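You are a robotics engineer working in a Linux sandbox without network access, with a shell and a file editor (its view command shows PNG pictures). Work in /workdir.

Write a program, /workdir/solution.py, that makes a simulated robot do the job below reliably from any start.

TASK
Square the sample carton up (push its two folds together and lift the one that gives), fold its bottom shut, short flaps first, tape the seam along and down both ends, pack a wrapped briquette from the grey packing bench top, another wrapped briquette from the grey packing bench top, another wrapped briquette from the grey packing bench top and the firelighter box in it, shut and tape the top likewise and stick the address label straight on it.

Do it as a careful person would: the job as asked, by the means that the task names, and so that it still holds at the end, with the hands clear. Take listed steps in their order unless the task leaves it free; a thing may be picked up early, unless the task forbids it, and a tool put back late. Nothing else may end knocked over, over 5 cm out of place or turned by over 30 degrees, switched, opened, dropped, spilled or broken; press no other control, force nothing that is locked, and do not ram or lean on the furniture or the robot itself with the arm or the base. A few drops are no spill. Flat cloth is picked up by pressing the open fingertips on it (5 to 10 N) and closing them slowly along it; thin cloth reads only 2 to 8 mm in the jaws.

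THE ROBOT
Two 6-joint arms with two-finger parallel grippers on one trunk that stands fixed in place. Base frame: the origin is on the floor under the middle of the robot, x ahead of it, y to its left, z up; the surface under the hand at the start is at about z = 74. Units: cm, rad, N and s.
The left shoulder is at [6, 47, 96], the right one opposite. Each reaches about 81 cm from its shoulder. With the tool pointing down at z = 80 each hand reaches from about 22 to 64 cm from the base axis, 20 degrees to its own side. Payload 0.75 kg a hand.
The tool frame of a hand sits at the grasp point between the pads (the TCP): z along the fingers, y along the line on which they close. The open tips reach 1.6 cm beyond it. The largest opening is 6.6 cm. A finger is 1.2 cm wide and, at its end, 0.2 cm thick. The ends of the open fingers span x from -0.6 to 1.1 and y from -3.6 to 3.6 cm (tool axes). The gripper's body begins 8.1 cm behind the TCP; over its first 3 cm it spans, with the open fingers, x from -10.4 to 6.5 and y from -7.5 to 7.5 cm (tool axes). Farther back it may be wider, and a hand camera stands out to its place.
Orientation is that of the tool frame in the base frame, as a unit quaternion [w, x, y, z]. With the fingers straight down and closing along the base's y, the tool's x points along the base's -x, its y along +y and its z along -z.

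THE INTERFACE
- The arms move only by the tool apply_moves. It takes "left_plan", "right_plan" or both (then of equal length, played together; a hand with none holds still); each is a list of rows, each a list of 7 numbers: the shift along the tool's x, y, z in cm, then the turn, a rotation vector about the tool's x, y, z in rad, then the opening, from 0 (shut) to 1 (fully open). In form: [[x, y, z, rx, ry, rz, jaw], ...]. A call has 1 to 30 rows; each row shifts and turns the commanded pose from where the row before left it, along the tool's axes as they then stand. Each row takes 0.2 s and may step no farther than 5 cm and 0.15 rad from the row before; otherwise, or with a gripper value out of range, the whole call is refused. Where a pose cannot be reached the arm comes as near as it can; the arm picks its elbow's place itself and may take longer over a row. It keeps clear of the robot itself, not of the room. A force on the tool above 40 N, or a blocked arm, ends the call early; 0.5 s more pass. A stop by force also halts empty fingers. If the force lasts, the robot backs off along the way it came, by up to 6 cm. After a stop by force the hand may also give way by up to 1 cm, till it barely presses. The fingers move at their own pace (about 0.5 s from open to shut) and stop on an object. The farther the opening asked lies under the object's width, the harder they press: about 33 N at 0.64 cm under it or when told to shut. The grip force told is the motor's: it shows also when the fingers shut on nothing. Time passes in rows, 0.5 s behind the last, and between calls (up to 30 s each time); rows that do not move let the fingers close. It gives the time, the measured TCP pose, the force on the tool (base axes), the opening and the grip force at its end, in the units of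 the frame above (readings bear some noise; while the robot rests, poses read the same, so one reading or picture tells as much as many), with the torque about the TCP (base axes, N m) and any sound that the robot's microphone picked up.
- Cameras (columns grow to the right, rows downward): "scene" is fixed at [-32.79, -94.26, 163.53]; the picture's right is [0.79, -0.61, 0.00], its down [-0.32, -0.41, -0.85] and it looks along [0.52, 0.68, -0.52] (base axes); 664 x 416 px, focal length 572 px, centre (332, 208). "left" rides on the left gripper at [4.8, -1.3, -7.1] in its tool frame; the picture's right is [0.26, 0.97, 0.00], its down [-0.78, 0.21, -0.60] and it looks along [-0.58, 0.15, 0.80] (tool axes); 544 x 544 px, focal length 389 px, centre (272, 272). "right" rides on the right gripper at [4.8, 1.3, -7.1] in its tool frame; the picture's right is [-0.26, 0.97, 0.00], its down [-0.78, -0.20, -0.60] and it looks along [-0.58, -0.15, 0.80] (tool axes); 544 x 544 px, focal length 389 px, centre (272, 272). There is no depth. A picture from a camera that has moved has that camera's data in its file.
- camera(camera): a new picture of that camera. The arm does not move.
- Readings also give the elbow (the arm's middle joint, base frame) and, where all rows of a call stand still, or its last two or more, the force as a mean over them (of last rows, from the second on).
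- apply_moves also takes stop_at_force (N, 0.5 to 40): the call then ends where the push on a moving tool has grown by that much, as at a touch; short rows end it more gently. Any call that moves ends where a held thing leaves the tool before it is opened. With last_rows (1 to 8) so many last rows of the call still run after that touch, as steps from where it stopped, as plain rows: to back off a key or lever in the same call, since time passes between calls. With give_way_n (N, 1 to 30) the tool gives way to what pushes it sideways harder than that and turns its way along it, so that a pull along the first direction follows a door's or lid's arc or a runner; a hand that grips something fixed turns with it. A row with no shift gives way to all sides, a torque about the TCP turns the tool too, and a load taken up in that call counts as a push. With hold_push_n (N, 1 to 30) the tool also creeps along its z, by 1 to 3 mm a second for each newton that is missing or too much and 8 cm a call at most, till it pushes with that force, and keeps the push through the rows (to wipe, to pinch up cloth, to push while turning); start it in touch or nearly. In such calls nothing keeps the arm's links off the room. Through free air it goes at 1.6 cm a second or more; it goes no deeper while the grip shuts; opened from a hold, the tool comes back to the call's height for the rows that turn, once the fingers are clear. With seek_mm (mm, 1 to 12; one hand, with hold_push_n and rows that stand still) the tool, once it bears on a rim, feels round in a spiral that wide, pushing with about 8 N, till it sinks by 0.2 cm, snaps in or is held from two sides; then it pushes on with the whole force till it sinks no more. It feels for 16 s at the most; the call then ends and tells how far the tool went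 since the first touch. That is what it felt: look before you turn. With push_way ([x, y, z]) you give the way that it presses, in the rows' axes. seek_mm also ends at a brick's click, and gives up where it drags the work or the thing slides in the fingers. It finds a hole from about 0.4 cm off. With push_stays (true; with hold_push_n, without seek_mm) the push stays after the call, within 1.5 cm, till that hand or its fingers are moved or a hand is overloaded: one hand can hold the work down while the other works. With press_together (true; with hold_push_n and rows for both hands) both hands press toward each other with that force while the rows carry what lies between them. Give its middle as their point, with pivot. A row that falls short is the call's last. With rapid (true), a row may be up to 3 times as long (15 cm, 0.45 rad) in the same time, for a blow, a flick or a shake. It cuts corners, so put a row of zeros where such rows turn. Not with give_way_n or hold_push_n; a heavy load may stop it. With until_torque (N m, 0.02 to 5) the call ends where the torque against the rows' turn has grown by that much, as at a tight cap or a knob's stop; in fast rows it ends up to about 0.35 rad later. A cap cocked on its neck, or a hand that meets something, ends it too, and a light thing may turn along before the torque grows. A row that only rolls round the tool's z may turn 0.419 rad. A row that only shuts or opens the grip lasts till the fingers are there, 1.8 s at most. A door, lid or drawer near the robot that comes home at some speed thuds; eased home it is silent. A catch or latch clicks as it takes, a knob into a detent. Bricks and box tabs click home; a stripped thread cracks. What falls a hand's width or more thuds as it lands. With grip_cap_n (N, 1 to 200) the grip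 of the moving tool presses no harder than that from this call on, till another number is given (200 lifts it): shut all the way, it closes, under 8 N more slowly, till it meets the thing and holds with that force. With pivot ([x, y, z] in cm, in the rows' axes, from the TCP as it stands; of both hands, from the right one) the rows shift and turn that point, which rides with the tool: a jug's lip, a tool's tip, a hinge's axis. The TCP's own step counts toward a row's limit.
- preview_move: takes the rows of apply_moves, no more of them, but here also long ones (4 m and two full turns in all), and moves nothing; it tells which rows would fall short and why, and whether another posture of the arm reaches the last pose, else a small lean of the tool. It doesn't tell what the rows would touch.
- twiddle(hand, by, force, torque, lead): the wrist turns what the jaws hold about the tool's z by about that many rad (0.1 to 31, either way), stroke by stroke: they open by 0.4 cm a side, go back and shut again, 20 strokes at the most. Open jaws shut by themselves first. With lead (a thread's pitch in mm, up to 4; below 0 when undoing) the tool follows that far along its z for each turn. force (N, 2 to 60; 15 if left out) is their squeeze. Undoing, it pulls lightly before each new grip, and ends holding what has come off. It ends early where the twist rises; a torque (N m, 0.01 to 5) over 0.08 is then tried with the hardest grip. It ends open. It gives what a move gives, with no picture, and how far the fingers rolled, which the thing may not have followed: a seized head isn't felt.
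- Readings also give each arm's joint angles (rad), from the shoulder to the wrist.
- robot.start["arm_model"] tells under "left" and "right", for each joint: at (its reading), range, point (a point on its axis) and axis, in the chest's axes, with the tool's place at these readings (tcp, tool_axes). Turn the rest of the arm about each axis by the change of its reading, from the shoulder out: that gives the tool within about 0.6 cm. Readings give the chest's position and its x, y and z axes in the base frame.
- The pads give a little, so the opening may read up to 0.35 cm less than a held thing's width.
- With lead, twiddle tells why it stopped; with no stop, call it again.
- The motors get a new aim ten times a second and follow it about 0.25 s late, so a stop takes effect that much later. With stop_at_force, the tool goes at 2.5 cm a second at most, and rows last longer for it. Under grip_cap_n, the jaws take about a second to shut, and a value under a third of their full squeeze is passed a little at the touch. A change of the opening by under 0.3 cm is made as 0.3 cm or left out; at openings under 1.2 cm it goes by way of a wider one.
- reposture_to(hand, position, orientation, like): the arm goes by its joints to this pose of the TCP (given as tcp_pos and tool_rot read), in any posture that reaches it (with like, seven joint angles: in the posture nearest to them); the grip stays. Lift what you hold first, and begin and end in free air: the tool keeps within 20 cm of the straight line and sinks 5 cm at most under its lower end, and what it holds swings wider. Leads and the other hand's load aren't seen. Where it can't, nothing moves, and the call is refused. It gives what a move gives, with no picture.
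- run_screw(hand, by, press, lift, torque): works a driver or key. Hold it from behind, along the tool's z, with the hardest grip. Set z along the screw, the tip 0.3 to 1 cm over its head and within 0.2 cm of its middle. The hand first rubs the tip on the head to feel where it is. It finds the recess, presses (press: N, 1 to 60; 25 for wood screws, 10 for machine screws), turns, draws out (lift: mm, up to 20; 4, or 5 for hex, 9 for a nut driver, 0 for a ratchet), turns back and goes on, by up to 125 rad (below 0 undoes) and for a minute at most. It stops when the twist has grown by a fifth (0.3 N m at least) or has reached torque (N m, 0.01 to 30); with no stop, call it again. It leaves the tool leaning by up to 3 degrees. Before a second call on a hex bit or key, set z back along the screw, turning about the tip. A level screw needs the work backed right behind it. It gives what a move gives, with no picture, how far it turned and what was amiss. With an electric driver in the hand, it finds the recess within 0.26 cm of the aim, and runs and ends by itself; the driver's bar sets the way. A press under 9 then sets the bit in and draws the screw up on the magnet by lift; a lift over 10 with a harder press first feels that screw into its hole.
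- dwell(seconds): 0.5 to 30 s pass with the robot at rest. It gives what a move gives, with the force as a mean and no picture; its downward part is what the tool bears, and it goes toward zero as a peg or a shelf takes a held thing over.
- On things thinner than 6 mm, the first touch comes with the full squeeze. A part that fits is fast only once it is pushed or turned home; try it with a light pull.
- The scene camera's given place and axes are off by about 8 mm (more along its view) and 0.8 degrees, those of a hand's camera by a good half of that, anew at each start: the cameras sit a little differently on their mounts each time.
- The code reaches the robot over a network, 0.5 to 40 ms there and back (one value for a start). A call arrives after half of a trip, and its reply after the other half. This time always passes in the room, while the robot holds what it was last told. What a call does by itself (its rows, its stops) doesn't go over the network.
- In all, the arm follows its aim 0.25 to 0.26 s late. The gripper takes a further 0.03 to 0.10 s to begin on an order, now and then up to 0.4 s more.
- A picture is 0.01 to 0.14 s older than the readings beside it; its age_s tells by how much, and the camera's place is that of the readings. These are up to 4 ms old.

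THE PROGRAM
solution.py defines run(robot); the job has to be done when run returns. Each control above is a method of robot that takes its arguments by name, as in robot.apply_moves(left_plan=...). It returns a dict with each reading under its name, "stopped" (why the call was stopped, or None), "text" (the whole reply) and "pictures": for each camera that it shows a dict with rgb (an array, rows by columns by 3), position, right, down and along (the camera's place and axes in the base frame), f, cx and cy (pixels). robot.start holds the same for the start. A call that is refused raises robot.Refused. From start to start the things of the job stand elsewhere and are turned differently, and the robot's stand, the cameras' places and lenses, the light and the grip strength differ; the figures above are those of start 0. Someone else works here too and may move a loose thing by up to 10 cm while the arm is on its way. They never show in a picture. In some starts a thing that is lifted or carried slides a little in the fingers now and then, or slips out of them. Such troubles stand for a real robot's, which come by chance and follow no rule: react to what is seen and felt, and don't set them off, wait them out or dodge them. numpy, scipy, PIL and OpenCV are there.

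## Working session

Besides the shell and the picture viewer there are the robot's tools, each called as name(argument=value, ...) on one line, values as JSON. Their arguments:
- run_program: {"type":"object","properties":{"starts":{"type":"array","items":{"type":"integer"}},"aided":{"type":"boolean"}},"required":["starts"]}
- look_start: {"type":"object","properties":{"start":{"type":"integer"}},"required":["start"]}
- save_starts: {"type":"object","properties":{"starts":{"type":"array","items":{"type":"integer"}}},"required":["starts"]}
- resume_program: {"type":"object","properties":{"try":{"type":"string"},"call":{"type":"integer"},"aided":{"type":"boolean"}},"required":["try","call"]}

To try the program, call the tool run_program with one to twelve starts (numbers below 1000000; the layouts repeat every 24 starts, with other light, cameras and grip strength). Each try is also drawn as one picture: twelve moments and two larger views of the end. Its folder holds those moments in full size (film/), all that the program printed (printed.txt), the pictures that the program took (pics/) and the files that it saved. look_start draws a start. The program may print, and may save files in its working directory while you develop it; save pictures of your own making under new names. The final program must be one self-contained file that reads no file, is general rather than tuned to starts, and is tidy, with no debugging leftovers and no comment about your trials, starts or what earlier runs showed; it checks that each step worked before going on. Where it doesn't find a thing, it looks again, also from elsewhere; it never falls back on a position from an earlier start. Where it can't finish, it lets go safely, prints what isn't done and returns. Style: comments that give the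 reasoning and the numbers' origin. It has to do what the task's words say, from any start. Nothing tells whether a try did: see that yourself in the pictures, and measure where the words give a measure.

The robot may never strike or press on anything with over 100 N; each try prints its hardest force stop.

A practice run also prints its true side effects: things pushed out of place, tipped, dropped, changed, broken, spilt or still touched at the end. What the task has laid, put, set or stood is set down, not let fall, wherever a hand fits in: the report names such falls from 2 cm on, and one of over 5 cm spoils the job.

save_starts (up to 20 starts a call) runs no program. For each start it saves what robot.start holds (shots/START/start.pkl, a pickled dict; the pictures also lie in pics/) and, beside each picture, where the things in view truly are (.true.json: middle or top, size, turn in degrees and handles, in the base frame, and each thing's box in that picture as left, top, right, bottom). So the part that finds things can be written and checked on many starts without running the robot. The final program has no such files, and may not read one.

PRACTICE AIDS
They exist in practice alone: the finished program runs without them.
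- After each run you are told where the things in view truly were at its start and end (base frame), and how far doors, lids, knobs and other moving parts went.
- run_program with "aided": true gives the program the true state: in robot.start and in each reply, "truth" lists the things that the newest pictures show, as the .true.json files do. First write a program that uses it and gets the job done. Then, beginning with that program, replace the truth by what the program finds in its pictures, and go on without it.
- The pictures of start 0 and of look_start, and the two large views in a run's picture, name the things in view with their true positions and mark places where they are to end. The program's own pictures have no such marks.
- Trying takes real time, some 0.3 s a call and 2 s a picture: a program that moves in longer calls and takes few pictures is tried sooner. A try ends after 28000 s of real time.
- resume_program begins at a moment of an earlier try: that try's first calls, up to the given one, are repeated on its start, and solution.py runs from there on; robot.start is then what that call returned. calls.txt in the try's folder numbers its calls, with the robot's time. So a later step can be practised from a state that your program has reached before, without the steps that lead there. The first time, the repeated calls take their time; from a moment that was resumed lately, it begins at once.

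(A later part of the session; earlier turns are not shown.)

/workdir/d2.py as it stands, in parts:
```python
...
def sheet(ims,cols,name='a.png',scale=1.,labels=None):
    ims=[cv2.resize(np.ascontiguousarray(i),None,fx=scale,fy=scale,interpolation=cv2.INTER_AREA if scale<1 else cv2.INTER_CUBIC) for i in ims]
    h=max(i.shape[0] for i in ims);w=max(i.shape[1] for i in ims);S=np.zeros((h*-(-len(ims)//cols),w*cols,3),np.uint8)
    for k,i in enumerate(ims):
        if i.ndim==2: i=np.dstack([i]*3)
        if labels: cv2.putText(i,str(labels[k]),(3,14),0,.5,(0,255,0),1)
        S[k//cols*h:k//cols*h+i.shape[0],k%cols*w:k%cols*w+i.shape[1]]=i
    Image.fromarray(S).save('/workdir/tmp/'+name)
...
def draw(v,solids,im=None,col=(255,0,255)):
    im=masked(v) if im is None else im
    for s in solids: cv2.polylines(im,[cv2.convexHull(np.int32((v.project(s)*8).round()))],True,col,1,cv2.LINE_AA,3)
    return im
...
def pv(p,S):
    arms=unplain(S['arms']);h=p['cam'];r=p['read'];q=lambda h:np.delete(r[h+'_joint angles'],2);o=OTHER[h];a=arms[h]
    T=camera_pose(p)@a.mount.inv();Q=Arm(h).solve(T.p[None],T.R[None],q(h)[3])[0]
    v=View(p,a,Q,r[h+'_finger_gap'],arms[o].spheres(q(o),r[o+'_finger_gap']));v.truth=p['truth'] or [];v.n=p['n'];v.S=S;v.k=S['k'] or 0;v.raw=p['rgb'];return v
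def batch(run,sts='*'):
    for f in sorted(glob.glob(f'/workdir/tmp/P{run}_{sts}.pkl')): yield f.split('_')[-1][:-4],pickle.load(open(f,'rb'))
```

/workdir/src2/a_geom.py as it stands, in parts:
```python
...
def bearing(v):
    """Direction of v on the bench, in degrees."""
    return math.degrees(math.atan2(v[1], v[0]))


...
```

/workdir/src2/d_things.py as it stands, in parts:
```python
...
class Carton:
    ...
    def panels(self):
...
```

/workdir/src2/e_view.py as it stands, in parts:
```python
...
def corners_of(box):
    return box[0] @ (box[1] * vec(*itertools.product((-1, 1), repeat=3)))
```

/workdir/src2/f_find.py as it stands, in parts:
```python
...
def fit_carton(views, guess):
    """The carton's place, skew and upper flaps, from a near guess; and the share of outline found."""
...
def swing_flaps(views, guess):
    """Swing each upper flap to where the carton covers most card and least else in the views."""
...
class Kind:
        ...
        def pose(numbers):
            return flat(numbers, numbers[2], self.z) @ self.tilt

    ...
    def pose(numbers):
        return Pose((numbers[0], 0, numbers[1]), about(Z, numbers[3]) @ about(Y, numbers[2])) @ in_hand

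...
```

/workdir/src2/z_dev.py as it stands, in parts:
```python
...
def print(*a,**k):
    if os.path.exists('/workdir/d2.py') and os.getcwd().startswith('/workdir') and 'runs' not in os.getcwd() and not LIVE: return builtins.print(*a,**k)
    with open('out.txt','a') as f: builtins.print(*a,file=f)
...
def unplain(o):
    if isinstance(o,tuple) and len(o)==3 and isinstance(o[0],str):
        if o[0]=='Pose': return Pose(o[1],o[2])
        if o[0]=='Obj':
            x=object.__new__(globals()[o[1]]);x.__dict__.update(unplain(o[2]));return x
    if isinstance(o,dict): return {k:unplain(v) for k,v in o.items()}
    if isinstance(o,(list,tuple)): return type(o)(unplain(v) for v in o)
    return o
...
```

```bash
cd /workdir && cat src2/d_things.py && sed -n 1,150p src2/f_find.py
```

```text
# ----------------------------------------------------------------------------------------------
# The things of the job. Their sizes were measured in calibrated hand pictures.
# ----------------------------------------------------------------------------------------------

LENGTH, WIDTH, BOARD = 22.0, 15.0, 0.3  # the carton's inside, and its card
LONG_HINGE, SHORT_HINGE = 5.1, 4.7  # from the middle of the walls to the flaps' creases
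LID = 5.25  # and to the outside of the shut flaps
FLAP = 7.55
BOTTOM, TOP = -1, 1


class Carton:
    """x runs along the seams, z toward the top, from the middle. Walls 0 and 2 are the long ones.

    As the flat carton lies, wall 0 is on the bench and x points to the left fold.
    """

    def __init__(self, pose, skew):
        self.pose, self.skew = pose, skew  # skew: degrees between the walls at the two folds
        self.flaps = {end: np.zeros(4) for end in (BOTTOM, TOP)}  # degrees inward

    def wall(self, i):
        """The frame in the middle of a wall's inner face (y inward), and its half sizes."""
        a, b = LENGTH / 2 * X, WIDTH / 2 * heading(180 - self.skew)
        middle, along = ((-b, a), (a, b), (b, -a), (-a, -b))[i]
        frame = self.pose @ Pose(middle, axes(Z, x=along))
        return frame, norm(along), SHORT_HINGE if i % 2 else LONG_HINGE

    def flap(self, end, i, degrees=None):
        """The frame on a flap's crease: z out along the flap, y to its inner side."""
        frame, _, hinge = self.wall(i)
        a = self.flaps[end][i] if degrees is None else degrees
        return frame @ Pose(end * hinge * Z, axes((0, sin(a), end * cos(a)), x=end * X))

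    def panels(self):
        boxes = []
        for i in range(4):
            frame, half, hinge = self.wall(i)
            boxes.append(block(frame, (-half, -BOARD, -hinge), (half, 0, hinge)))
            boxes += [block(self.flap(end, i), (BOARD - half, -BOARD, 0), (half - BOARD, 0, FLAP))
                      for end in (BOTTOM, TOP)]
        return boxes

    def points(self):
        grid = vec(*itertools.product(np.linspace(-1, 1, 5), [0], (-1, 0, 1)))
        return np.vstack([frame @ (half * grid) for frame, half in self.panels()])

    def at(self, pose):
        other = copy.deepcopy(self)
        other.pose = pose
        return other

    def moved(self, shift, degrees):
        return self.at(Pose(self.pose.p + shift, about(Z, degrees) @ self.pose.R))

    def skewed(self, skew):
        """Lying on a wall, its middle rises with the skew."""
        other = self.at(self.pose + (not self.up) * WIDTH / 2 * (sin(skew) - sin(self.skew)) * Z)
        other.skew = skew
        return other

    @property
    def up(self):
        """The end that is uppermost, or 0 while the carton lies on a wall."""
        return round(self.pose.z[2])

    @property
    def lid(self):
        """The upright frame in the middle of the upper end's seam, once that is shut."""
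        return Pose(self.pose.p + LID * Z, axes(Z, x=self.pose.x))


def flat_carton(x, y, degrees):
    return Carton(Pose((x, y, BENCH + .56), axes(heading(degrees - 90), y=Z)), 2)


def find_flat_carton(views):
    # The carton is always laid out across the bench, with its top flaps away from the packer.
    score, p, b = search([(from_above(views, "card", BENCH + 1), patch(18.5, 12.65, 2.5))],
                         range(30, 151, 3))
    if score < .45:
        raise Trouble("the flat carton is not to be seen")
    return vec(p[0], p[1], b)


def calibrate(arms, views, guess):
    """Fit both arms' errors, and the flat carton's place, to the carton's outlines.

    The spreads are those that the task gives for the cameras' mounts; those of the joints and
    shoulders are what such fits find.
    """
    spread = np.r_[np.radians([1, .3, .3, 3, 1.5, 2.5]), .5, .5, .25, [.006] * 3, [.5] * 3]

    def shape(numbers):
        for arm, own in zip(arms, numbers[3:].reshape(-1, 15)):
            arm.offset, arm.shift = own[:6], own[6:9]
            arm.camera = Pose(arm.mount.p + own[12:], rot(own[9:12]) @ arm.mount.R)
        for view in views:
            view.place()
        return [corners_of(box) for box in flat_carton(*numbers[:3]).panels()]

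    numbers, share, _ = fit(views, shape, "warm", np.r_[guess, np.zeros(15 * len(arms))],
                            np.r_[3, 3, 6, np.tile(spread, len(arms))],
                            (60, 45, 30, 20, 12, 8, 5, 4))
    if share < .6:
        shape(0 * numbers)
        raise Trouble("the pictures of the flat carton do not agree")
    for view in views:
        view.mask()
    return flat_carton(*numbers[:3])


def fit_carton(views, guess):
    """The carton's place, skew and upper flaps, from a near guess; and the share of outline found."""
    def carton(numbers):
        new = guess.moved(vec(*numbers[:2], 0), numbers[2]).skewed(guess.skew + numbers[3])
        if new.up:
            new.flaps[new.up] += numbers[4:]
        return new

    loose = np.where(guess.flaps[guess.up or TOP] == 90, .1, (15, 8, 15, 8))  # 90 is held shut
    skew = .1 if guess.skew < 3 or guess.up == TOP else 3 if guess.up else 10
    numbers, share, _ = fit(views, lambda n: [corners_of(box) for box in carton(n).panels()], "warm",
                            np.zeros(8), np.r_[2, 2, 8, skew, loose])
    numbers[4:] *= loose > 1
    return carton(numbers), share


def swing_flaps(views, guess):
    """Swing each upper flap to where the carton covers most card and least else in the views."""
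    carton = copy.deepcopy(guess)
    worths = [view.free * (view.kind("card") - 3 * view.kind("pale")) for view in views]

    def worth(i, degrees):
        carton.flaps[carton.up][i] = degrees
        solids = [corners_of(box) for box in carton.panels()]
        # A flap in full view sweeps some 300 pixels a degree; a hidden one stays as guessed.
        return (sum(each[view.covered(solids) > 0].sum() for view, each in zip(views, worths))
                - 40 * abs(degrees - guess.flaps[carton.up][i]))

    for i in (0, 2, 1, 3, 0, 2) if carton.up else ():
        angles = [guess.flaps[carton.up][i], *range(-60 if i % 2 == 0 else -12, 85, 6)]
        carton.flaps[carton.up][i] = max(angles, key=functools.partial(worth, i))
    return carton


def place_carton(views, guess):
    """Shift and turn a guess, by up to 14 cm and 40 degrees, till most of it looks like card."""
    shifts = vec(*itertools.product(np.arange(-14, 15), np.arange(-14, 15), [0]))
    best = -1, guess
    for degrees in range(-40, 41, 5):
        points = guess.moved(0, degrees).points()[None] + shifts[:, None]
        seen = [view.sample("warm", view.project(points)) for view in views]
        score = sum(np.where(free, value, .8).mean(1) for value, free in seen)
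        if score.max() > best[0]:
            best = score.max(), guess.moved(shifts[score.argmax()], degrees)
    return best[1]


class Kind:
    """How a kind of thing is found, and the room it takes, in its own frame at height z.

    marks: (colour, height, pattern) for the search; solids, colour: for the fit of its outline;
    boxes: pairs of opposite corners, while it lies; spheres, width: while it is in the jaws;
    tilt: its frame's turn out of the level.
    """

    def __init__(self, z, marks, bearings, solids, colour, boxes=(), spheres=(), width=0.0,
                 tilt=Pose()):
        self.z, self.marks, self.bearings, self.tilt = z, marks, bearings, tilt
        self.solids, self.colour, self.boxes = solids, colour, boxes
        self.spheres, self.width = vec(*spheres), width

    def blocks(self, pose):
        return [block(pose, *corners) for corners in self.boxes]

    def refine(self, views, p, degrees):
        def pose(numbers):
            return flat(numbers, numbers[2], self.z) @ self.tilt

        views = sorted(views, key=lambda view: not view.sees(p) or norm(view.pose.p - p) / 999)[:4]
        numbers, share, _ = fit(views, lambda n: [pose(n) @ solid for solid in self.solids],
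                                self.colour, vec(p[0], p[1], degrees), vec(1, 1, 8), (12, 8, 5, 4))
        return pose(numbers), share

    def likeliest(self, views, allowed):
        """The merit (2 at most) of the best match, the place where the search had it, and its pose."""
        layers = [(from_above(views, colour, z), pattern) for colour, z, pattern in self.marks]
        matches = []
        for bearings in np.array_split(self.bearings, 2):  # the search may have it end for end
            score, p, degrees = search(layers, bearings, allowed)
            pose, share = self.refine(views, p + self.z * Z, degrees)
            matches.append((score + share * (score > .36 and share > .25), p, pose))
        return max(matches, key=lambda match: match[0])

    def find(self, views, allowed):
        for _ in range(4):
            merit, p, pose = self.likeliest(views, allowed)
            if merit > .8:
                return pose
            allowed = allowed & (norm(MAP - p) > 4)
        return None


def brick(low, high):
    return corners_of(block(Pose(), low, high))


BRIQUETTE = Kind(BENCH + 1.9, [("card", 76.4, patch(4.6, 1.6, 1.5)), ("solid", 76, patch(6, 1.9, 1.5))],
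                 range(0, 180, 10),
                 [np.vstack([r * RING[:, ::-1] + u * X
                             for u, r in ((-5.9, 1.4), (-4.7, 1.9), (4.7, 1.9), (5.9, 1.4))])],
                 "solid", [((-6, -1.9, -1.9), (6, 1.9, 1.9))],
                 [(u, 0, 0, 1.9) for u in np.linspace(-4.1, 4.1, 4)], 3.64)
# The box has a dark stripe down one side of its top, which looks like shade; the rest is fitted.
FIRELIGHTERS = Kind(BENCH + 1.5, [("orange", 77, patch(4.5, 1.7, 1.5, (0, .8))), ("printed", 77, patch(4.5, 2.5, 2))],
                    range(0, 360, 10),
                    [vec(*[(u, v, w) for u in (-4.5, 4.5)
                           for v, w in ((-.95, 1.5), (2.5, 1.5), (2.5, -1.5), (.6, -1.5))])],
                    "orange", [((-4.5, -2.5, -1.5), (4.5, 2.5, 1.5))],
```

```bash
cd /workdir && cat d2.py && cat tmp/ex.py && grep -n "#3[6-9][0-9]\|#4[0-2]" runs/097_start144/out.txt | head -40; echo; grep -n "#3[3-9][0-9]" runs/097_start151/out.txt | head -40; sed -n 285,368p src2/j_job.py
```

```text
import glob,pickle,sys,json
from PIL import Image,ImageDraw
for _f in sorted(glob.glob('/workdir/src2/*.py'))+['/workdir/exp/dv.py']: exec(compile(open(_f).read(),_f,'exec'))
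def load(run,st='*'):
    return pickle.load(open(glob.glob(f'/workdir/runs/{int(run):03d}_start{st}')[0]+'/log.pkl','rb'))
def sheet(ims,cols,name='a.png',scale=1.,labels=None):
    ims=[cv2.resize(np.ascontiguousarray(i),None,fx=scale,fy=scale,interpolation=cv2.INTER_AREA if scale<1 else cv2.INTER_CUBIC) for i in ims]
    h=max(i.shape[0] for i in ims);w=max(i.shape[1] for i in ims);S=np.zeros((h*-(-len(ims)//cols),w*cols,3),np.uint8)
    for k,i in enumerate(ims):
        if i.ndim==2: i=np.dstack([i]*3)
        if labels: cv2.putText(i,str(labels[k]),(3,14),0,.5,(0,255,0),1)
        S[k//cols*h:k//cols*h+i.shape[0],k%cols*w:k%cols*w+i.shape[1]]=i
    Image.fromarray(S).save('/workdir/tmp/'+name)
class Fake:
    class Refused(Exception): pass
def jobat(run,call,st='*'):
    L=load(run,st);r=Fake();r.start=[x[2] for x in L['log'] if x[0]<=call][-1]
    j=object.__new__(globals().get('Job',Mover));Mover.__init__(j,r);j.__dict__.update(unplain(L['states'][call]));return j
def mkviews(run,st,j=None,sel=None):
    L=load(run,st);V=[]
    arms=j.arms if j else unplain(L['states'][max(L['states'])])['arms']
    for p in L['pics']:
        h=p['cam']
        if h=='scene' or (sel and not sel(p)): continue
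        r=p['read'];q=lambda h:np.delete(r[h+'_joint angles'],2);o=OTHER[h]
        if arms[h].camera is None: arms[h].camera=arms[h].tool(q(h),False).inv()@Pose(p['position'],axes(p['along'],x=p['right']))
        v=View(p,arms[h],q(h),r[h+'_finger_gap'],arms[o].spheres(q(o),r[o+'_finger_gap']));v.truth=p['truth'];v.n=p['n'];v.pic=p;V.append(v)
    return V
def masked(v):
    im=v.rgb.copy();im[cv2.morphologyEx(v.free,cv2.MORPH_GRADIENT,np.ones((3,3)))>0]=(0,255,0);return np.clip(im,0,255).astype(np.uint8)
def prep(V):
    arms=[[v.arm for v in V if v.arm.hand==h][0] for h in HANDS]
    for a in arms:
        a.mount=a.camera;T=np.hstack([v.tones()[:2,v.free>0][:,::50] for v in V[:6] if v.arm is a]);a.cast=np.median(T[:,T[0]<np.median(T[0])],1)
    return arms
def truths(V):
    T={};B={}
    for v in V:
        for t in v.truth or []:
            if t['name']=='wrapped briquette': B[tuple(t['centre'])]=t
            else: T[t['name'].replace('sample carton ','')]=t
    return T,list(B.values())
def draw(v,solids,im=None,col=(255,0,255)):
    im=masked(v) if im is None else im
    for s in solids: cv2.polylines(im,[cv2.convexHull(np.int32((v.project(s)*8).round()))],True,col,1,cv2.LINE_AA,3)
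    return im
def calviews(run,st):
    import os
    f=f'/workdir/tmp/cv{run}_{st}.pkl';V=mkviews(run,st);arms=prep(V)
    for v in V:
        T=Pose(v.pic['position'],axes(v.pic['along'],x=v.pic['right']))@v.arm.mount.inv();v.q=v.arm.solve(T.p[None],T.R[None],v.q[3])[0];v.place()
    if os.path.exists(f):
        A,x=pickle.load(open(f,'rb'))
        for a,b in zip(arms,unplain(A)): a.__dict__.update(b.__dict__)
        for v in V: v.place();v.mask()
    else:
        x=calibrate(arms,V,find_flat_carton(V[:6]))[0];pickle.dump((plain(arms),x),open(f,'wb'))
    T,B=truths(V);C=truecarton(T);F=flat(x[:2],x[2],0)@flat(C.pose.p,bearing(C.pose.x),0).inv()
    return V,T,B,F,x[:3]
def ortho(V,frame,a,b,res=.1):
    us,vs=np.meshgrid(np.arange(-a,a,res),np.arange(b,-b,-res));P=frame@np.stack([us,vs,us*0],-1)
    def q(v):
        u=v.project(P[::10,::10]).astype(np.float32);return cv2.remap(v.free,u,None,cv2.INTER_NEAREST).mean()+unit(v.pose.p-frame.p)[2]*.7
    v=max(V,key=q);u=v.project(P).astype(np.float32);t=v.tones();t[2]-=np.median(t[2][v.free>0]);t[:2]-=v.arm.cast[:,None,None]
    return cv2.remap(v.rgb,u,None,cv2.INTER_LINEAR).astype(np.uint8),cv2.remap(np.float32(t.transpose(1,2,0).copy()),u,None,cv2.INTER_LINEAR),us,vs
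def plan_view(j,extra=(),s=4):
    im=np.full((150*s,80*s,3),255,np.uint8);P=lambda p:np.int32(np.c_[(p[:,0]-10)*s,(95-p[:,1])*s])
    for x in range(20,90,10): cv2.line(im,((x-10)*s,0),((x-10)*s,150*s),(225,)*3);cv2.putText(im,str(x),((x-10)*s,150*s-3),0,.3,(0,0,0))
    for y in range(-50,100,10): cv2.line(im,(0,(95-y)*s),(80*s,(95-y)*s),(225,)*3);cv2.putText(im,str(y),(0,(95-y)*s),0,.3,(0,0,0))
    cv2.line(im,(int((j.front-10)*s),0),(int((j.front-10)*s),150*s),(0,150,0))
    for n,B in list(j.world.items())+[('x',extra)]:
        if n in('bench','robot'): continue
        for b in B: cv2.polylines(im,[cv2.convexHull(P(corners_of(b)))],True,(200,120,0) if n=='carton' else (255,0,255) if n=='x' else (0,0,0))
    return im
def pv(p,S):
    arms=unplain(S['arms']);h=p['cam'];r=p['read'];q=lambda h:np.delete(r[h+'_joint angles'],2);o=OTHER[h];a=arms[h]
    T=camera_pose(p)@a.mount.inv();Q=Arm(h).solve(T.p[None],T.R[None],q(h)[3])[0]
    v=View(p,a,Q,r[h+'_finger_gap'],arms[o].spheres(q(o),r[o+'_finger_gap']));v.truth=p['truth'] or [];v.n=p['n'];v.S=S;v.k=S['k'] or 0;v.raw=p['rgb'];return v
def batch(run,sts='*'):
    for f in sorted(glob.glob(f'/workdir/tmp/P{run}_{sts}.pkl')): yield f.split('_')[-1][:-4],pickle.load(open(f,'rb'))
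# extract light-weight views of a batch for offline perception work
exec(open('/workdir/d2.py').read())
import os
run=int(sys.argv[1])
for d in sorted(glob.glob(f'runs/{run:03d}_start*')):
    st=d.split('start')[1];L=load(run,st);out=[]
    for p in L['pics']:
        S=L['states'][p['n']];out.append((p,{k:S.get(k) for k in('arms','things','carton','carton_was','k','held','packed')}))
    pickle.dump(out,open(f'tmp/P{run}_{st}.pkl','wb'))
    ns=[n for n,S in L['states'].items() if S.get('k')==1]
    if ns:
        n=min(ns);S=dict(L['states'][n]);pickle.dump(([x[2] for x in L['log'] if x[0]<=n][-1],S),open(f'tmp/w{st}.pkl','wb'))
46:  #360 carton [34.0 23.4 75.6] 88 [90 89 90 82] sh 0.80 err [-0.5 -0.1 0.0 -0.3] true 87 [90 98 90 98]
48:  #366 carton [34.0 23.4 75.8] 89 [90 89 90 81] sh 0.76 err [-0.6 -0.1 0.0 -0.0] true 87 [90 98 90 98]
49:#367 reposture left [ 0.    0.01  0.    0.01 -0.   -0.    0.  ]
50:#368 reposture right [ 0.    0.02  0.    0.01 -0.    0.    0.  ]
51:  #387 carton [34.6 24.4 64.3] 93 [90 90 90 81] sh 0.70 err [-0.5 -0.0 7.4 0.3] true 87 [90 95 90 95]
52:  !! #387  < wrapped open_top stand>
54:#388 reposture left [ 0.    0.01  0.    0.01 -0.   -0.    0.  ]
55:#389 reposture right [ 0.    0.02  0.    0.01 -0.    0.    0.  ]
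56:  #401 carton [34.6 24.5 64.3] 93 [90 92 90 87] sh 0.73 err [-0.5 0.0 7.4 0.3] true 87 [90 95 90 95]
57:#402 reposture left [ 0.    0.01  0.    0.01 -0.   -0.    0.  ]
58:#403 reposture right [ 0.    0.02  0.    0.01 -0.    0.    0.  ]
59:  #420 carton [35.0 24.0 66.0] 93 [0 0 0 0] sh 0.27 err [-10.6 4.3 -8.4 1.2] true 87 [0 1 2 1] TILT -0.61
60:  !! #420  < wrapped open_top stand see_carton see_carton>
62:#421 reposture left [ 0.    0.01  0.    0.01 -0.   -0.    0.  ]
63:#422 reposture right [ 0.    0.02  0.    0.01 -0.    0.    0.  ]

46:  #331 carton [33.6 21.7 68.5] 90 [90 85 90 82] sh 0.78 err [0.1 0.2 0.0 -0.3] true 88 [90 97 90 97]
48:  #337 carton [33.6 21.7 68.5] 90 [90 85 90 83] sh 0.78 err [0.1 0.2 0.0 -0.3] true 88 [90 97 90 97]
49:#338 reposture left [ 0.    0.01  0.    0.01 -0.   -0.    0.  ]
50:#339 reposture right [ 0.    0.02  0.    0.01 -0.    0.    0.  ]
51:#342 reposture right [ 0.    0.01  0.    0.01  0.08  0.   -0.08]
52:  #351 carton [34.1 22.6 67.3] 91 [90 86 90 83] sh 0.70 err [0.1 0.3 7.4 0.3] true 88 [90 94 90 94]
53:  !! #351  < wrapped open_top stand>
55:#352 reposture left [ 0.    0.01  0.    0.01 -0.   -0.    0.  ]
56:#353 reposture right [ 0.    0.02  0.    0.01 -0.   -0.    0.  ]
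57:  #359 carton [34.1 22.6 67.0] 91 [90 87 90 84] sh 0.75 err [0.1 0.3 7.4 -0.0] true 88 [nan 94 90 94]
58:#360 reposture left [ 0.    0.01  0.    0.01 -0.   -0.    0.  ]
59:#361 reposture right [ 0.    0.02  0.    0.01 -0.   -0.    0.  ]
60:  #373 carton [34.1 22.5 70.8] 90 [90 87 90 84] sh 0.82 err [0.1 0.2 0.0 0.0] true 88 [90 94 90 94]
61:  !! #373  < wrapped open_top stand>
63:#374 reposture left [ 0.    0.01  0.    0.01 -0.   -0.    0.  ]
64:#375 reposture right [ 0.    0.02  0.    0.01 -0.    0.    0.  ]
65:  #381 carton [34.0 22.5 70.7] 90 [90 87 90 83] sh 0.83 err [0.1 0.1 0.0 -0.1] true 88 [90 94 90 94]
66:#382 reposture left [ 0.    0.01  0.    0.01 -0.   -0.    0.  ]
67:#383 reposture right [ 0.    0.02  0.    0.01 -0.    0.    0.  ]
68:#386 reposture right [ 0.    0.02  0.    0.01  0.07 -0.   -0.06]
        self.bend([i], .58 * goal)
        aim, extra, more, done, first = whole[2], np.zeros(3), 0, 0, carton.flaps[carton.up][i]
        count = math.ceil(abs(goal - first) / 8)
        for _ in range(2 * count + 4):
            done += norm(self.lag("left")) < 1.1
            if done > count + 1:
                self.wait(seconds)
                break
            extra += self.needed_force("left", 15) - aim.push[:3]
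            aim = hook(carton, i, way, np.interp(done, (0, count), (first, goal)), *how, min(4 * done, 7))
            aim.push[:3] += extra
            # Held down, the carton gets most of the counterforce from the bench.
            more = np.clip(more + .7 * self.lag("right") @ across, -4, 4)
            counter = (more - (.9 if way > 0 else .3) * aim.push[:3] @ across) * across
            self.go(step=.7, left=aim, right=Aim(steady[-1].pose, 0, steady[-1].push[:3] + counter))
        self.go(step=.7, left=whole[-1], right=steady[-1])
        self.go(step=.7, right=steady[::-1])

    def fold_long(self, end):
        """Held flat for 25 s, a long flap springs back only to 52 degrees. From 45 degrees on, one
        open hand can press both down."""
        self.stand(end)
        near, far = self.long_flaps()
        for i, steady in ((far, self.holding_down), (near, self.backing)):
            if self.carton.flaps[end][i] < 44:
                self.swing_long(i, 92, 25, steady(2 - i))
                self.see_carton()
            if self.carton.flaps[end][i] < 44:
                raise Trouble("a long flap has not folded")

    def open_top(self):
        """The gripper fits into the carton only with its mount out over a long wall."""
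        self.stand(TOP)
        far = self.long_flaps()[1]
        self.swing_long(far, -75, 3, self.holding_down(2 - far))
        self.see_carton()
        if self.carton.flaps[TOP][far] > -28:
            raise Trouble("the far flap has not opened out")

    # -- taping

    def hold_seam(self):
        """Press both long flaps down with the right hand's open fingers, near its end of the seam."""
        lid = self.carton.lid

        def ways(degrees):
            return {"right": [Aim(placed(lean(lid.x, degrees), HEEL, lid @ (-8, 0, up)), gap, -force * Z)
                              for up, gap, force in ((9, OPEN, 0), (3, OPEN, 5), (0, 4.6, 10), (0, 4.6, 17))]}

        self.follow(self.plan("hold the flaps", [(48,), (52,)], ways, ignore=("carton",)), step=.7)
        self.bend((0, 2), 90)
        if norm(self.lag("right")) > 2:
            raise Trouble("the flaps do not go down")

    def hold_side(self):
        """Press the carton on the bench beside the gun's lane, so that the roller cannot push it."""
        lid = self.carton.lid

        def ways(along, turn, degrees, roll):
            return {"right": [poke(lid @ (along, -6.2, up), bearing(lid.x) + turn, degrees, roll, -force * Z)
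                              for up, force in ((3.5, 0), (.5, 0), (.5, 19))]}

        options = itertools.product((-4, -6, -8), (55, 45, 38, 32), (40, 50, 57), (0, 25, -25))
        with self.keeping_out(block(lid, (-24, -3.5, -6), (20, 3.5, 32))):
            chosen = self.plan("hold the carton", options, ways, .6, -1, touch=("carton",))
        self.follow(chosen, step=.7)

    def gun_hold(self, pose):
        """The hold on the gun, off by the few degrees that keep the wrist's roll from its ends."""
        turn, = self.choose("grasp the tape gun", [(0,), (4,), (-4,), (8,), (-8,)],
                            lambda turn: {"left": grasp_way(pose, twisted(GUN_HOLD, turn))},
                            .8, ignore=("tape gun",), touch=("bench",))
        return twisted(GUN_HOLD, turn)

    def roll_gun(self, gun):
        """Give the fallen gun a quarter turn toward its proper side.

        From its wrong side it has to be stood right on its edge, with the handle raised to make room
        for the gripper. From an edge it tips over by itself after some 30 degrees.
        """
        home, flipped = self.gun_home, gun.z[2] < -.5
        degrees, slope = (-97, .22) if flipped else (-58 * np.sign(gun.y[2]), 0)

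        def ways(along, way_round, part, aside):
```

```bash
cd /workdir && cat src2/e_view.py
```

```text
# ----------------------------------------------------------------------------------------------
# Pictures: colour classes, a coarse search from above, and a fine fit of outlines
# ----------------------------------------------------------------------------------------------

# Corners of a finger as its own camera sees it (tool frame, y outward from the pad).
FINGER_OUTLINE = vec((-.4, 0, 1.7), (.9, 0, 1.7), (.9, .4, 1.7), (3.2, .4, -4.3), (3.2, 3, -4.3),
                     (3.2, 4.5, -7), (-3, 4.5, -9), (-3, .3, -4.3), (-3, .3, -9), (3, .3, -7.5))
RING = np.array([heading(a) for a in range(0, 360, 20)])


def ramp(value, low, high):
    return np.clip((value - low) / (high - low), 0, 1)


def blurred(picture):
    return cv2.GaussianBlur(picture, (0, 0), 2.5)


# Colour classes, from the logarithms of red over blue (warm), of red over green (red) and of the
# brightness (light), each counted from the grey bench's. Ratios do not change with shade or
# exposure. Warm and red measure 0.55 and 0.2 on card, 1.3 and 0.45 on tape, 1.7 and 0.75 on the
# firelighter box, 1.1 and 1.0 on the gun's plastic.
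COLOURS = {
    "warmth": lambda warm, red, light: warm + red,
    "warm": lambda warm, red, light: ramp(warm, .2, .42),
    "pale": lambda warm, red, light: ramp(warm, .42, .2),
    "card": lambda warm, red, light: ramp(warm, .2, .42) * ramp(warm, 1.1, .85),
    "orange": lambda warm, red, light: ramp(warm, .8, 1.05) * ramp(warm - red, .3, .5),
    "red": lambda warm, red, light: ramp(red, .3, .7) * ramp(warm - red, .65, .35),
    "solid": lambda warm, red, light: np.minimum(ramp(warm, .15, .45) + ramp(light, .1, -1.5), 1),
    "printed": lambda warm, red, light: ramp(blurred(abs(light - blurred(light))), .02, .08),
    "light": lambda warm, red, light: np.clip(light, -1, 1.2),
}


class View:
    """A picture from a hand's camera, and which part of it the robot itself leaves free."""

    def __init__(self, picture, arm, q, gap, other):
        self.arm, self.q, self.gap, self.other = arm, q, gap, other
        self.f, self.centre = picture["f"], vec(picture["cx"], picture["cy"]) - .5
        self.rgb = cv2.GaussianBlur(picture["rgb"].astype(np.float32), (0, 0), .7)
        self.kinds = {}
        self.place()
        self.mask()

    def place(self):
        self.pose = self.arm.tool(self.q) @ self.arm.camera

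    def mask(self, load=True):
        parts = [self.arm.tool(self.q) @ ((FINGER_OUTLINE + self.gap / 2 * Y) * vec(1, side, 1))
                 for side in (1, -1)]
        for centre, radius in zip(self.other[0][0, :None if load else ARM], self.other[1] + .6):
            if (centre - self.pose.p) @ self.pose.z > radius + .5:
                parts.append(Pose(centre, axes(centre - self.pose.p, self.pose.x)) @ (radius * RING))
        self.free = 1 - cv2.dilate(self.covered(parts), np.ones((17, 17), np.uint8))

    def leave_out_right_of(self, y):
        """Mask the rays that pass over a line across the bench."""
        rows, columns = np.indices(self.free.shape)
        rays = np.dstack([columns - self.centre[0], rows - self.centre[1], 0 * rows + self.f])
        self.free[rays @ (np.cross(X, vec(0, y, BENCH) - self.pose.p) @ self.pose.R) < 0] = 0

    def project(self, points):
        local = (points - self.pose.p) @ self.pose.R
        return self.centre + self.f * local[..., :2] / np.maximum(local[..., 2:], .5)

    def sees(self, point):
        column, row = self.project(point).astype(int)
        return 0 <= min(row, column) and max(row, column) < len(self.free) and self.free[row, column]

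    def tones(self):
        red, green, blue = np.log(self.rgb + 6).transpose(2, 0, 1)  # 6 tames the grain in the dark
        return np.array([red - blue, red - green, green])

    def kind(self, colour):
        if colour not in self.kinds:
            warm, red, light = self.tones()
            light -= np.median(light[self.free > 0])  # the cameras expose each picture anew
            self.kinds[colour] = np.float32(
                COLOURS[colour](warm - self.arm.cast[0], red - self.arm.cast[1], light))
        return self.kinds[colour]

    def sample(self, colour, pixels):
        """The colour class at a 2-d array of pixels, and whether they are free."""
        pixels = np.float32(pixels)
        return (cv2.remap(self.kind(colour), pixels, None, cv2.INTER_LINEAR),
                cv2.remap(self.free, pixels, None, cv2.INTER_NEAREST) > 0)

    def covered(self, solids):
        """The pixels that convex solids cover."""
        pixels = np.zeros(self.rgb.shape[:2], np.uint8)
        for solid in solids:
            cv2.fillConvexPoly(pixels, cv2.convexHull(np.int32(self.project(solid).round())), 1)
        return pixels

    def outline(self, solids, colour, reach):
        """Look, within `reach` pixels of the outline of convex solids, for where a colour ends.

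        Gives points of the outline as mixes of the solids' corners, their outward normals, the
        edge's place along these, and the number of points at which it was looked for.
        """
        corners, first, mixes, normals = self.project(np.vstack(solids)), 0, [], []
        for solid in solids:
            own = np.float32(corners[first:first + len(solid)])
            a = first + cv2.convexHull(own, returnPoints=False)[:, 0]
            b, first = np.roll(a, -1), first + len(solid)
            if ((solid - self.pose.p) @ self.pose.z).min() > 1:
                ends = np.r_[0, np.cumsum(norm(corners[b] - corners[a]))]
                k, t = np.divmod(np.interp(np.arange(4, ends[-1], 8), ends, range(len(ends))), 1)
                a, b, pick = a[k.astype(int)], b[k.astype(int)], np.eye(len(corners))
                mixes += list(pick[a] + t[:, None] * (pick[b] - pick[a]))
                normals += list(unit(corners[b] - corners[a])[:, ::-1] * (1, -1))
        mixes, normals = np.array(mixes + [np.zeros(len(corners))]), vec(*normals, (0, 0))
        steps = np.arange(-reach - 3, reach + 3.1, .5)
        lines = (mixes @ corners)[:, None] + steps[:, None] * normals[:, None]
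        value, free = self.sample(colour, lines)
        inside = cv2.remap(self.covered(solids), np.float32(lines), None, cv2.INTER_NEAREST)
        sought = (free[:, abs(steps) <= 3].all(1) & ~inside[:, abs(steps - 4) <= 2].any(1)
                  & ((mixes @ np.vstack(solids))[:, 0] > 18.5))  # the robot's plate hides the rest
        drop = -gaussian_filter1d(value, 2, order=1) * minimum_filter1d(free, 13)
        best = (drop * (1 - .4 * abs(steps) / reach)).argmax(1)
        found = sought & (drop.max(1) > .06)  # a sharp, full step drops by 0.2
        places = (lines[np.arange(len(best)), best] * normals).sum(1)
        return mixes[found], normals[found], places[found], sought.sum()


def fit(views, shape, colour, guess, spread, reaches=(24, 16, 10, 6, 4)):
    """Fit the numbers of shape(numbers), a list of convex solids, to its outlines in the views.

    Gauss-Newton with Cauchy weights; `spread` tells how far each number may be from its guess.
    Also gives the share of the outline that was found in place, and the numbers' uncertainty.
    """
    moved, each = np.zeros(len(guess)), np.eye(len(guess))
    for reach in reaches:
        solids = shape(guess + moved * spread)
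        edges = [view.outline(solids, colour, reach) for view in views]

        def misses(change):
            corners = np.vstack(shape(guess + (moved + change) * spread))
            return np.concatenate([(view.project(mixes @ corners) * normals).sum(1) - places
                                   for view, (mixes, normals, places, _) in zip(views, edges)])

        miss, step = misses(0), 0 * moved
        slopes = np.column_stack([(misses(.01 * e) - miss) / .01 for e in each])
        for width in np.linspace(reach, reach / 5, 8):
            # Neighbouring points err alike, so each counts as good to a few pixels only.
            weighted = slopes.T / (1 + ((miss + slopes @ step) / width) ** 2) / (1 + reach / 3) ** 2
            spreads = np.linalg.inv(weighted @ slopes + each)
            step = -spreads @ (weighted @ miss + moved)
        moved = moved + step
    share = (abs(misses(0)) < 2).sum() / (10 + sum(edge[3] for edge in edges))
    return guess + moved * spread, share, spread * np.sqrt(np.diag(spreads))


# The bench as a map with cells of 0.5 cm.
CELL = .5
MAP = np.stack(np.meshgrid(np.arange(10, 85, CELL), np.arange(-70, 95, CELL), 0, indexing="ij"),
               -1)[:, :, 0]


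def from_above(views, colour, z, unseen=.25):
    """The map of a colour class at height z, each cell mainly from the nearest camera."""
    total, weight = unseen * 1e-9, 1e-9
    for view in views:
        value, free = view.sample(colour, view.project(MAP + z * Z))
        near = free * (MAP[..., 0] > 18) * (30 / norm(MAP + z * Z - view.pose.p)) ** 12
        total, weight = total + near * value, weight + near
    return np.float32(total / weight)


def search(layers, bearings, allowed=1.0):
    """Where a pattern fits best. Gives its score (1 at most), place and bearing.

    Each layer is a map and a pattern(u, v), which is 1 where the map should be high, -1 where
    it should be low and else 0, in the thing's own axes.
    """
    u, v = np.meshgrid(*[np.arange(-26, 26.1, CELL)] * 2, indexing="ij")
    best = (-9, MAP[0, 0], 0)
    for b in bearings:
        score = 0
        for plan, pattern in layers:
            signs = pattern(u * cos(b) + v * sin(b), v * cos(b) - u * sin(b))
            kernel = (signs > 0) / (signs > 0).sum() - (signs < 0) / (signs < 0).sum()
            score = score + cv2.filter2D(plan, -1, np.float32(kernel)) * allowed / len(layers)
        if score.max() > best[0]:
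            best = score.max(), MAP[np.unravel_index(score.argmax(), score.shape)], b
    return best


def patch(half_u, half_v, rim, at=(0, 0), rounded=0.0):
    """The pattern of a rectangle, grown by `rounded`, within a rim of another colour."""
    def pattern(u, v):
        out = np.hypot(np.maximum(abs(u - at[0]) - half_u, 0), np.maximum(abs(v - at[1]) - half_v, 0))
        return 2 * (out <= rounded) - (out < rounded + rim)
    return pattern


def corners_of(box):
    return box[0] @ (box[1] * vec(*itertools.product((-1, 1), repeat=3)))
```

```bash
cd /workdir && ls tmp/P97_* | head -20; cat > tmp/fl.py <<'E'
exec(open('/workdir/d2.py').read())
ims=[];lab=[]
for st,P in batch(97):
    if st not in('144','151','145'): continue
    V=[pv(p,S) for p,S in P if p['cam']!='scene' and S['k']==7 and S['carton_was']]
    print(st,[v.n for v in V])
    V=V[:2]
    S=V[0].S;gs=[unplain(S['carton'])]+list(unplain(S['carton_was']))
    for g in gs:
        c,sh=fit_carton(V,swing_flaps(V,fit_carton(V,g)[0]))
        print(st,c.up,c.pose.p.round(1),round(bearing(c.pose.x),1),round(c.skew),c.flaps[c.up].round(),round(sh,2))
        for v in V: ims.append(draw(v,[corners_of(b) for b in c.panels()]));lab.append(f'{st} up{c.up} {sh:.2f}')
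sheet(ims,4,scale=.8,labels=lab)
E
./py tmp/fl.py
```

```text
ls: cannot access 'tmp/P97_*': No such file or directory
Traceback (most recent call last):
  File "/workdir/tmp/fl.py", line 13, in <module>
    sheet(ims,4,scale=.8,labels=lab)
    ~~~~~^^^^^^^^^^^^^^^^^^^^^^^^^^^
  File "<string>", line 8, in sheet
ValueError: max() iterable argument is empty
```

```bash
cd /workdir && df -h . | tail -1; time ./py tmp/ex.py 97 && ./py tmp/fl.py
```

```text
/dev/vda        252G   18G   64G  22% /
144 [377, 380, 384, 387, 410, 413, 417, 420, 425, 428, 431, 434, 439, 442, 445, 448, 453]
144 1 [34.4 24.2 79.2] 64.3 89 [ 2. -6.  3. -2.] 0.62
144 -1 [34.6 24.4 86.6] 64.2 93 [90. 89. 90. 84.] 0.61
145 [342, 345]
145 1 [36.7 20.4 79.2] 64.6 88 [ 2. -2.  2. -2.] 0.79
145 -1 [36.6 20.5 86.6] 64.6 92 [90. 88. 90. 83.] 0.58
151 [348, 351, 370, 373, 392, 395, 399, 402]
151 1 [33.9 22.2 79.2] 67.4 90 [ 1. -8.  2.  1.] 0.61
151 -1 [34.1 22.6 86.6] 67.3 91 [90. 86. 90. 83.] 0.67
real	0m6.057s
user	0m3.759s
sys	0m2.180s
```

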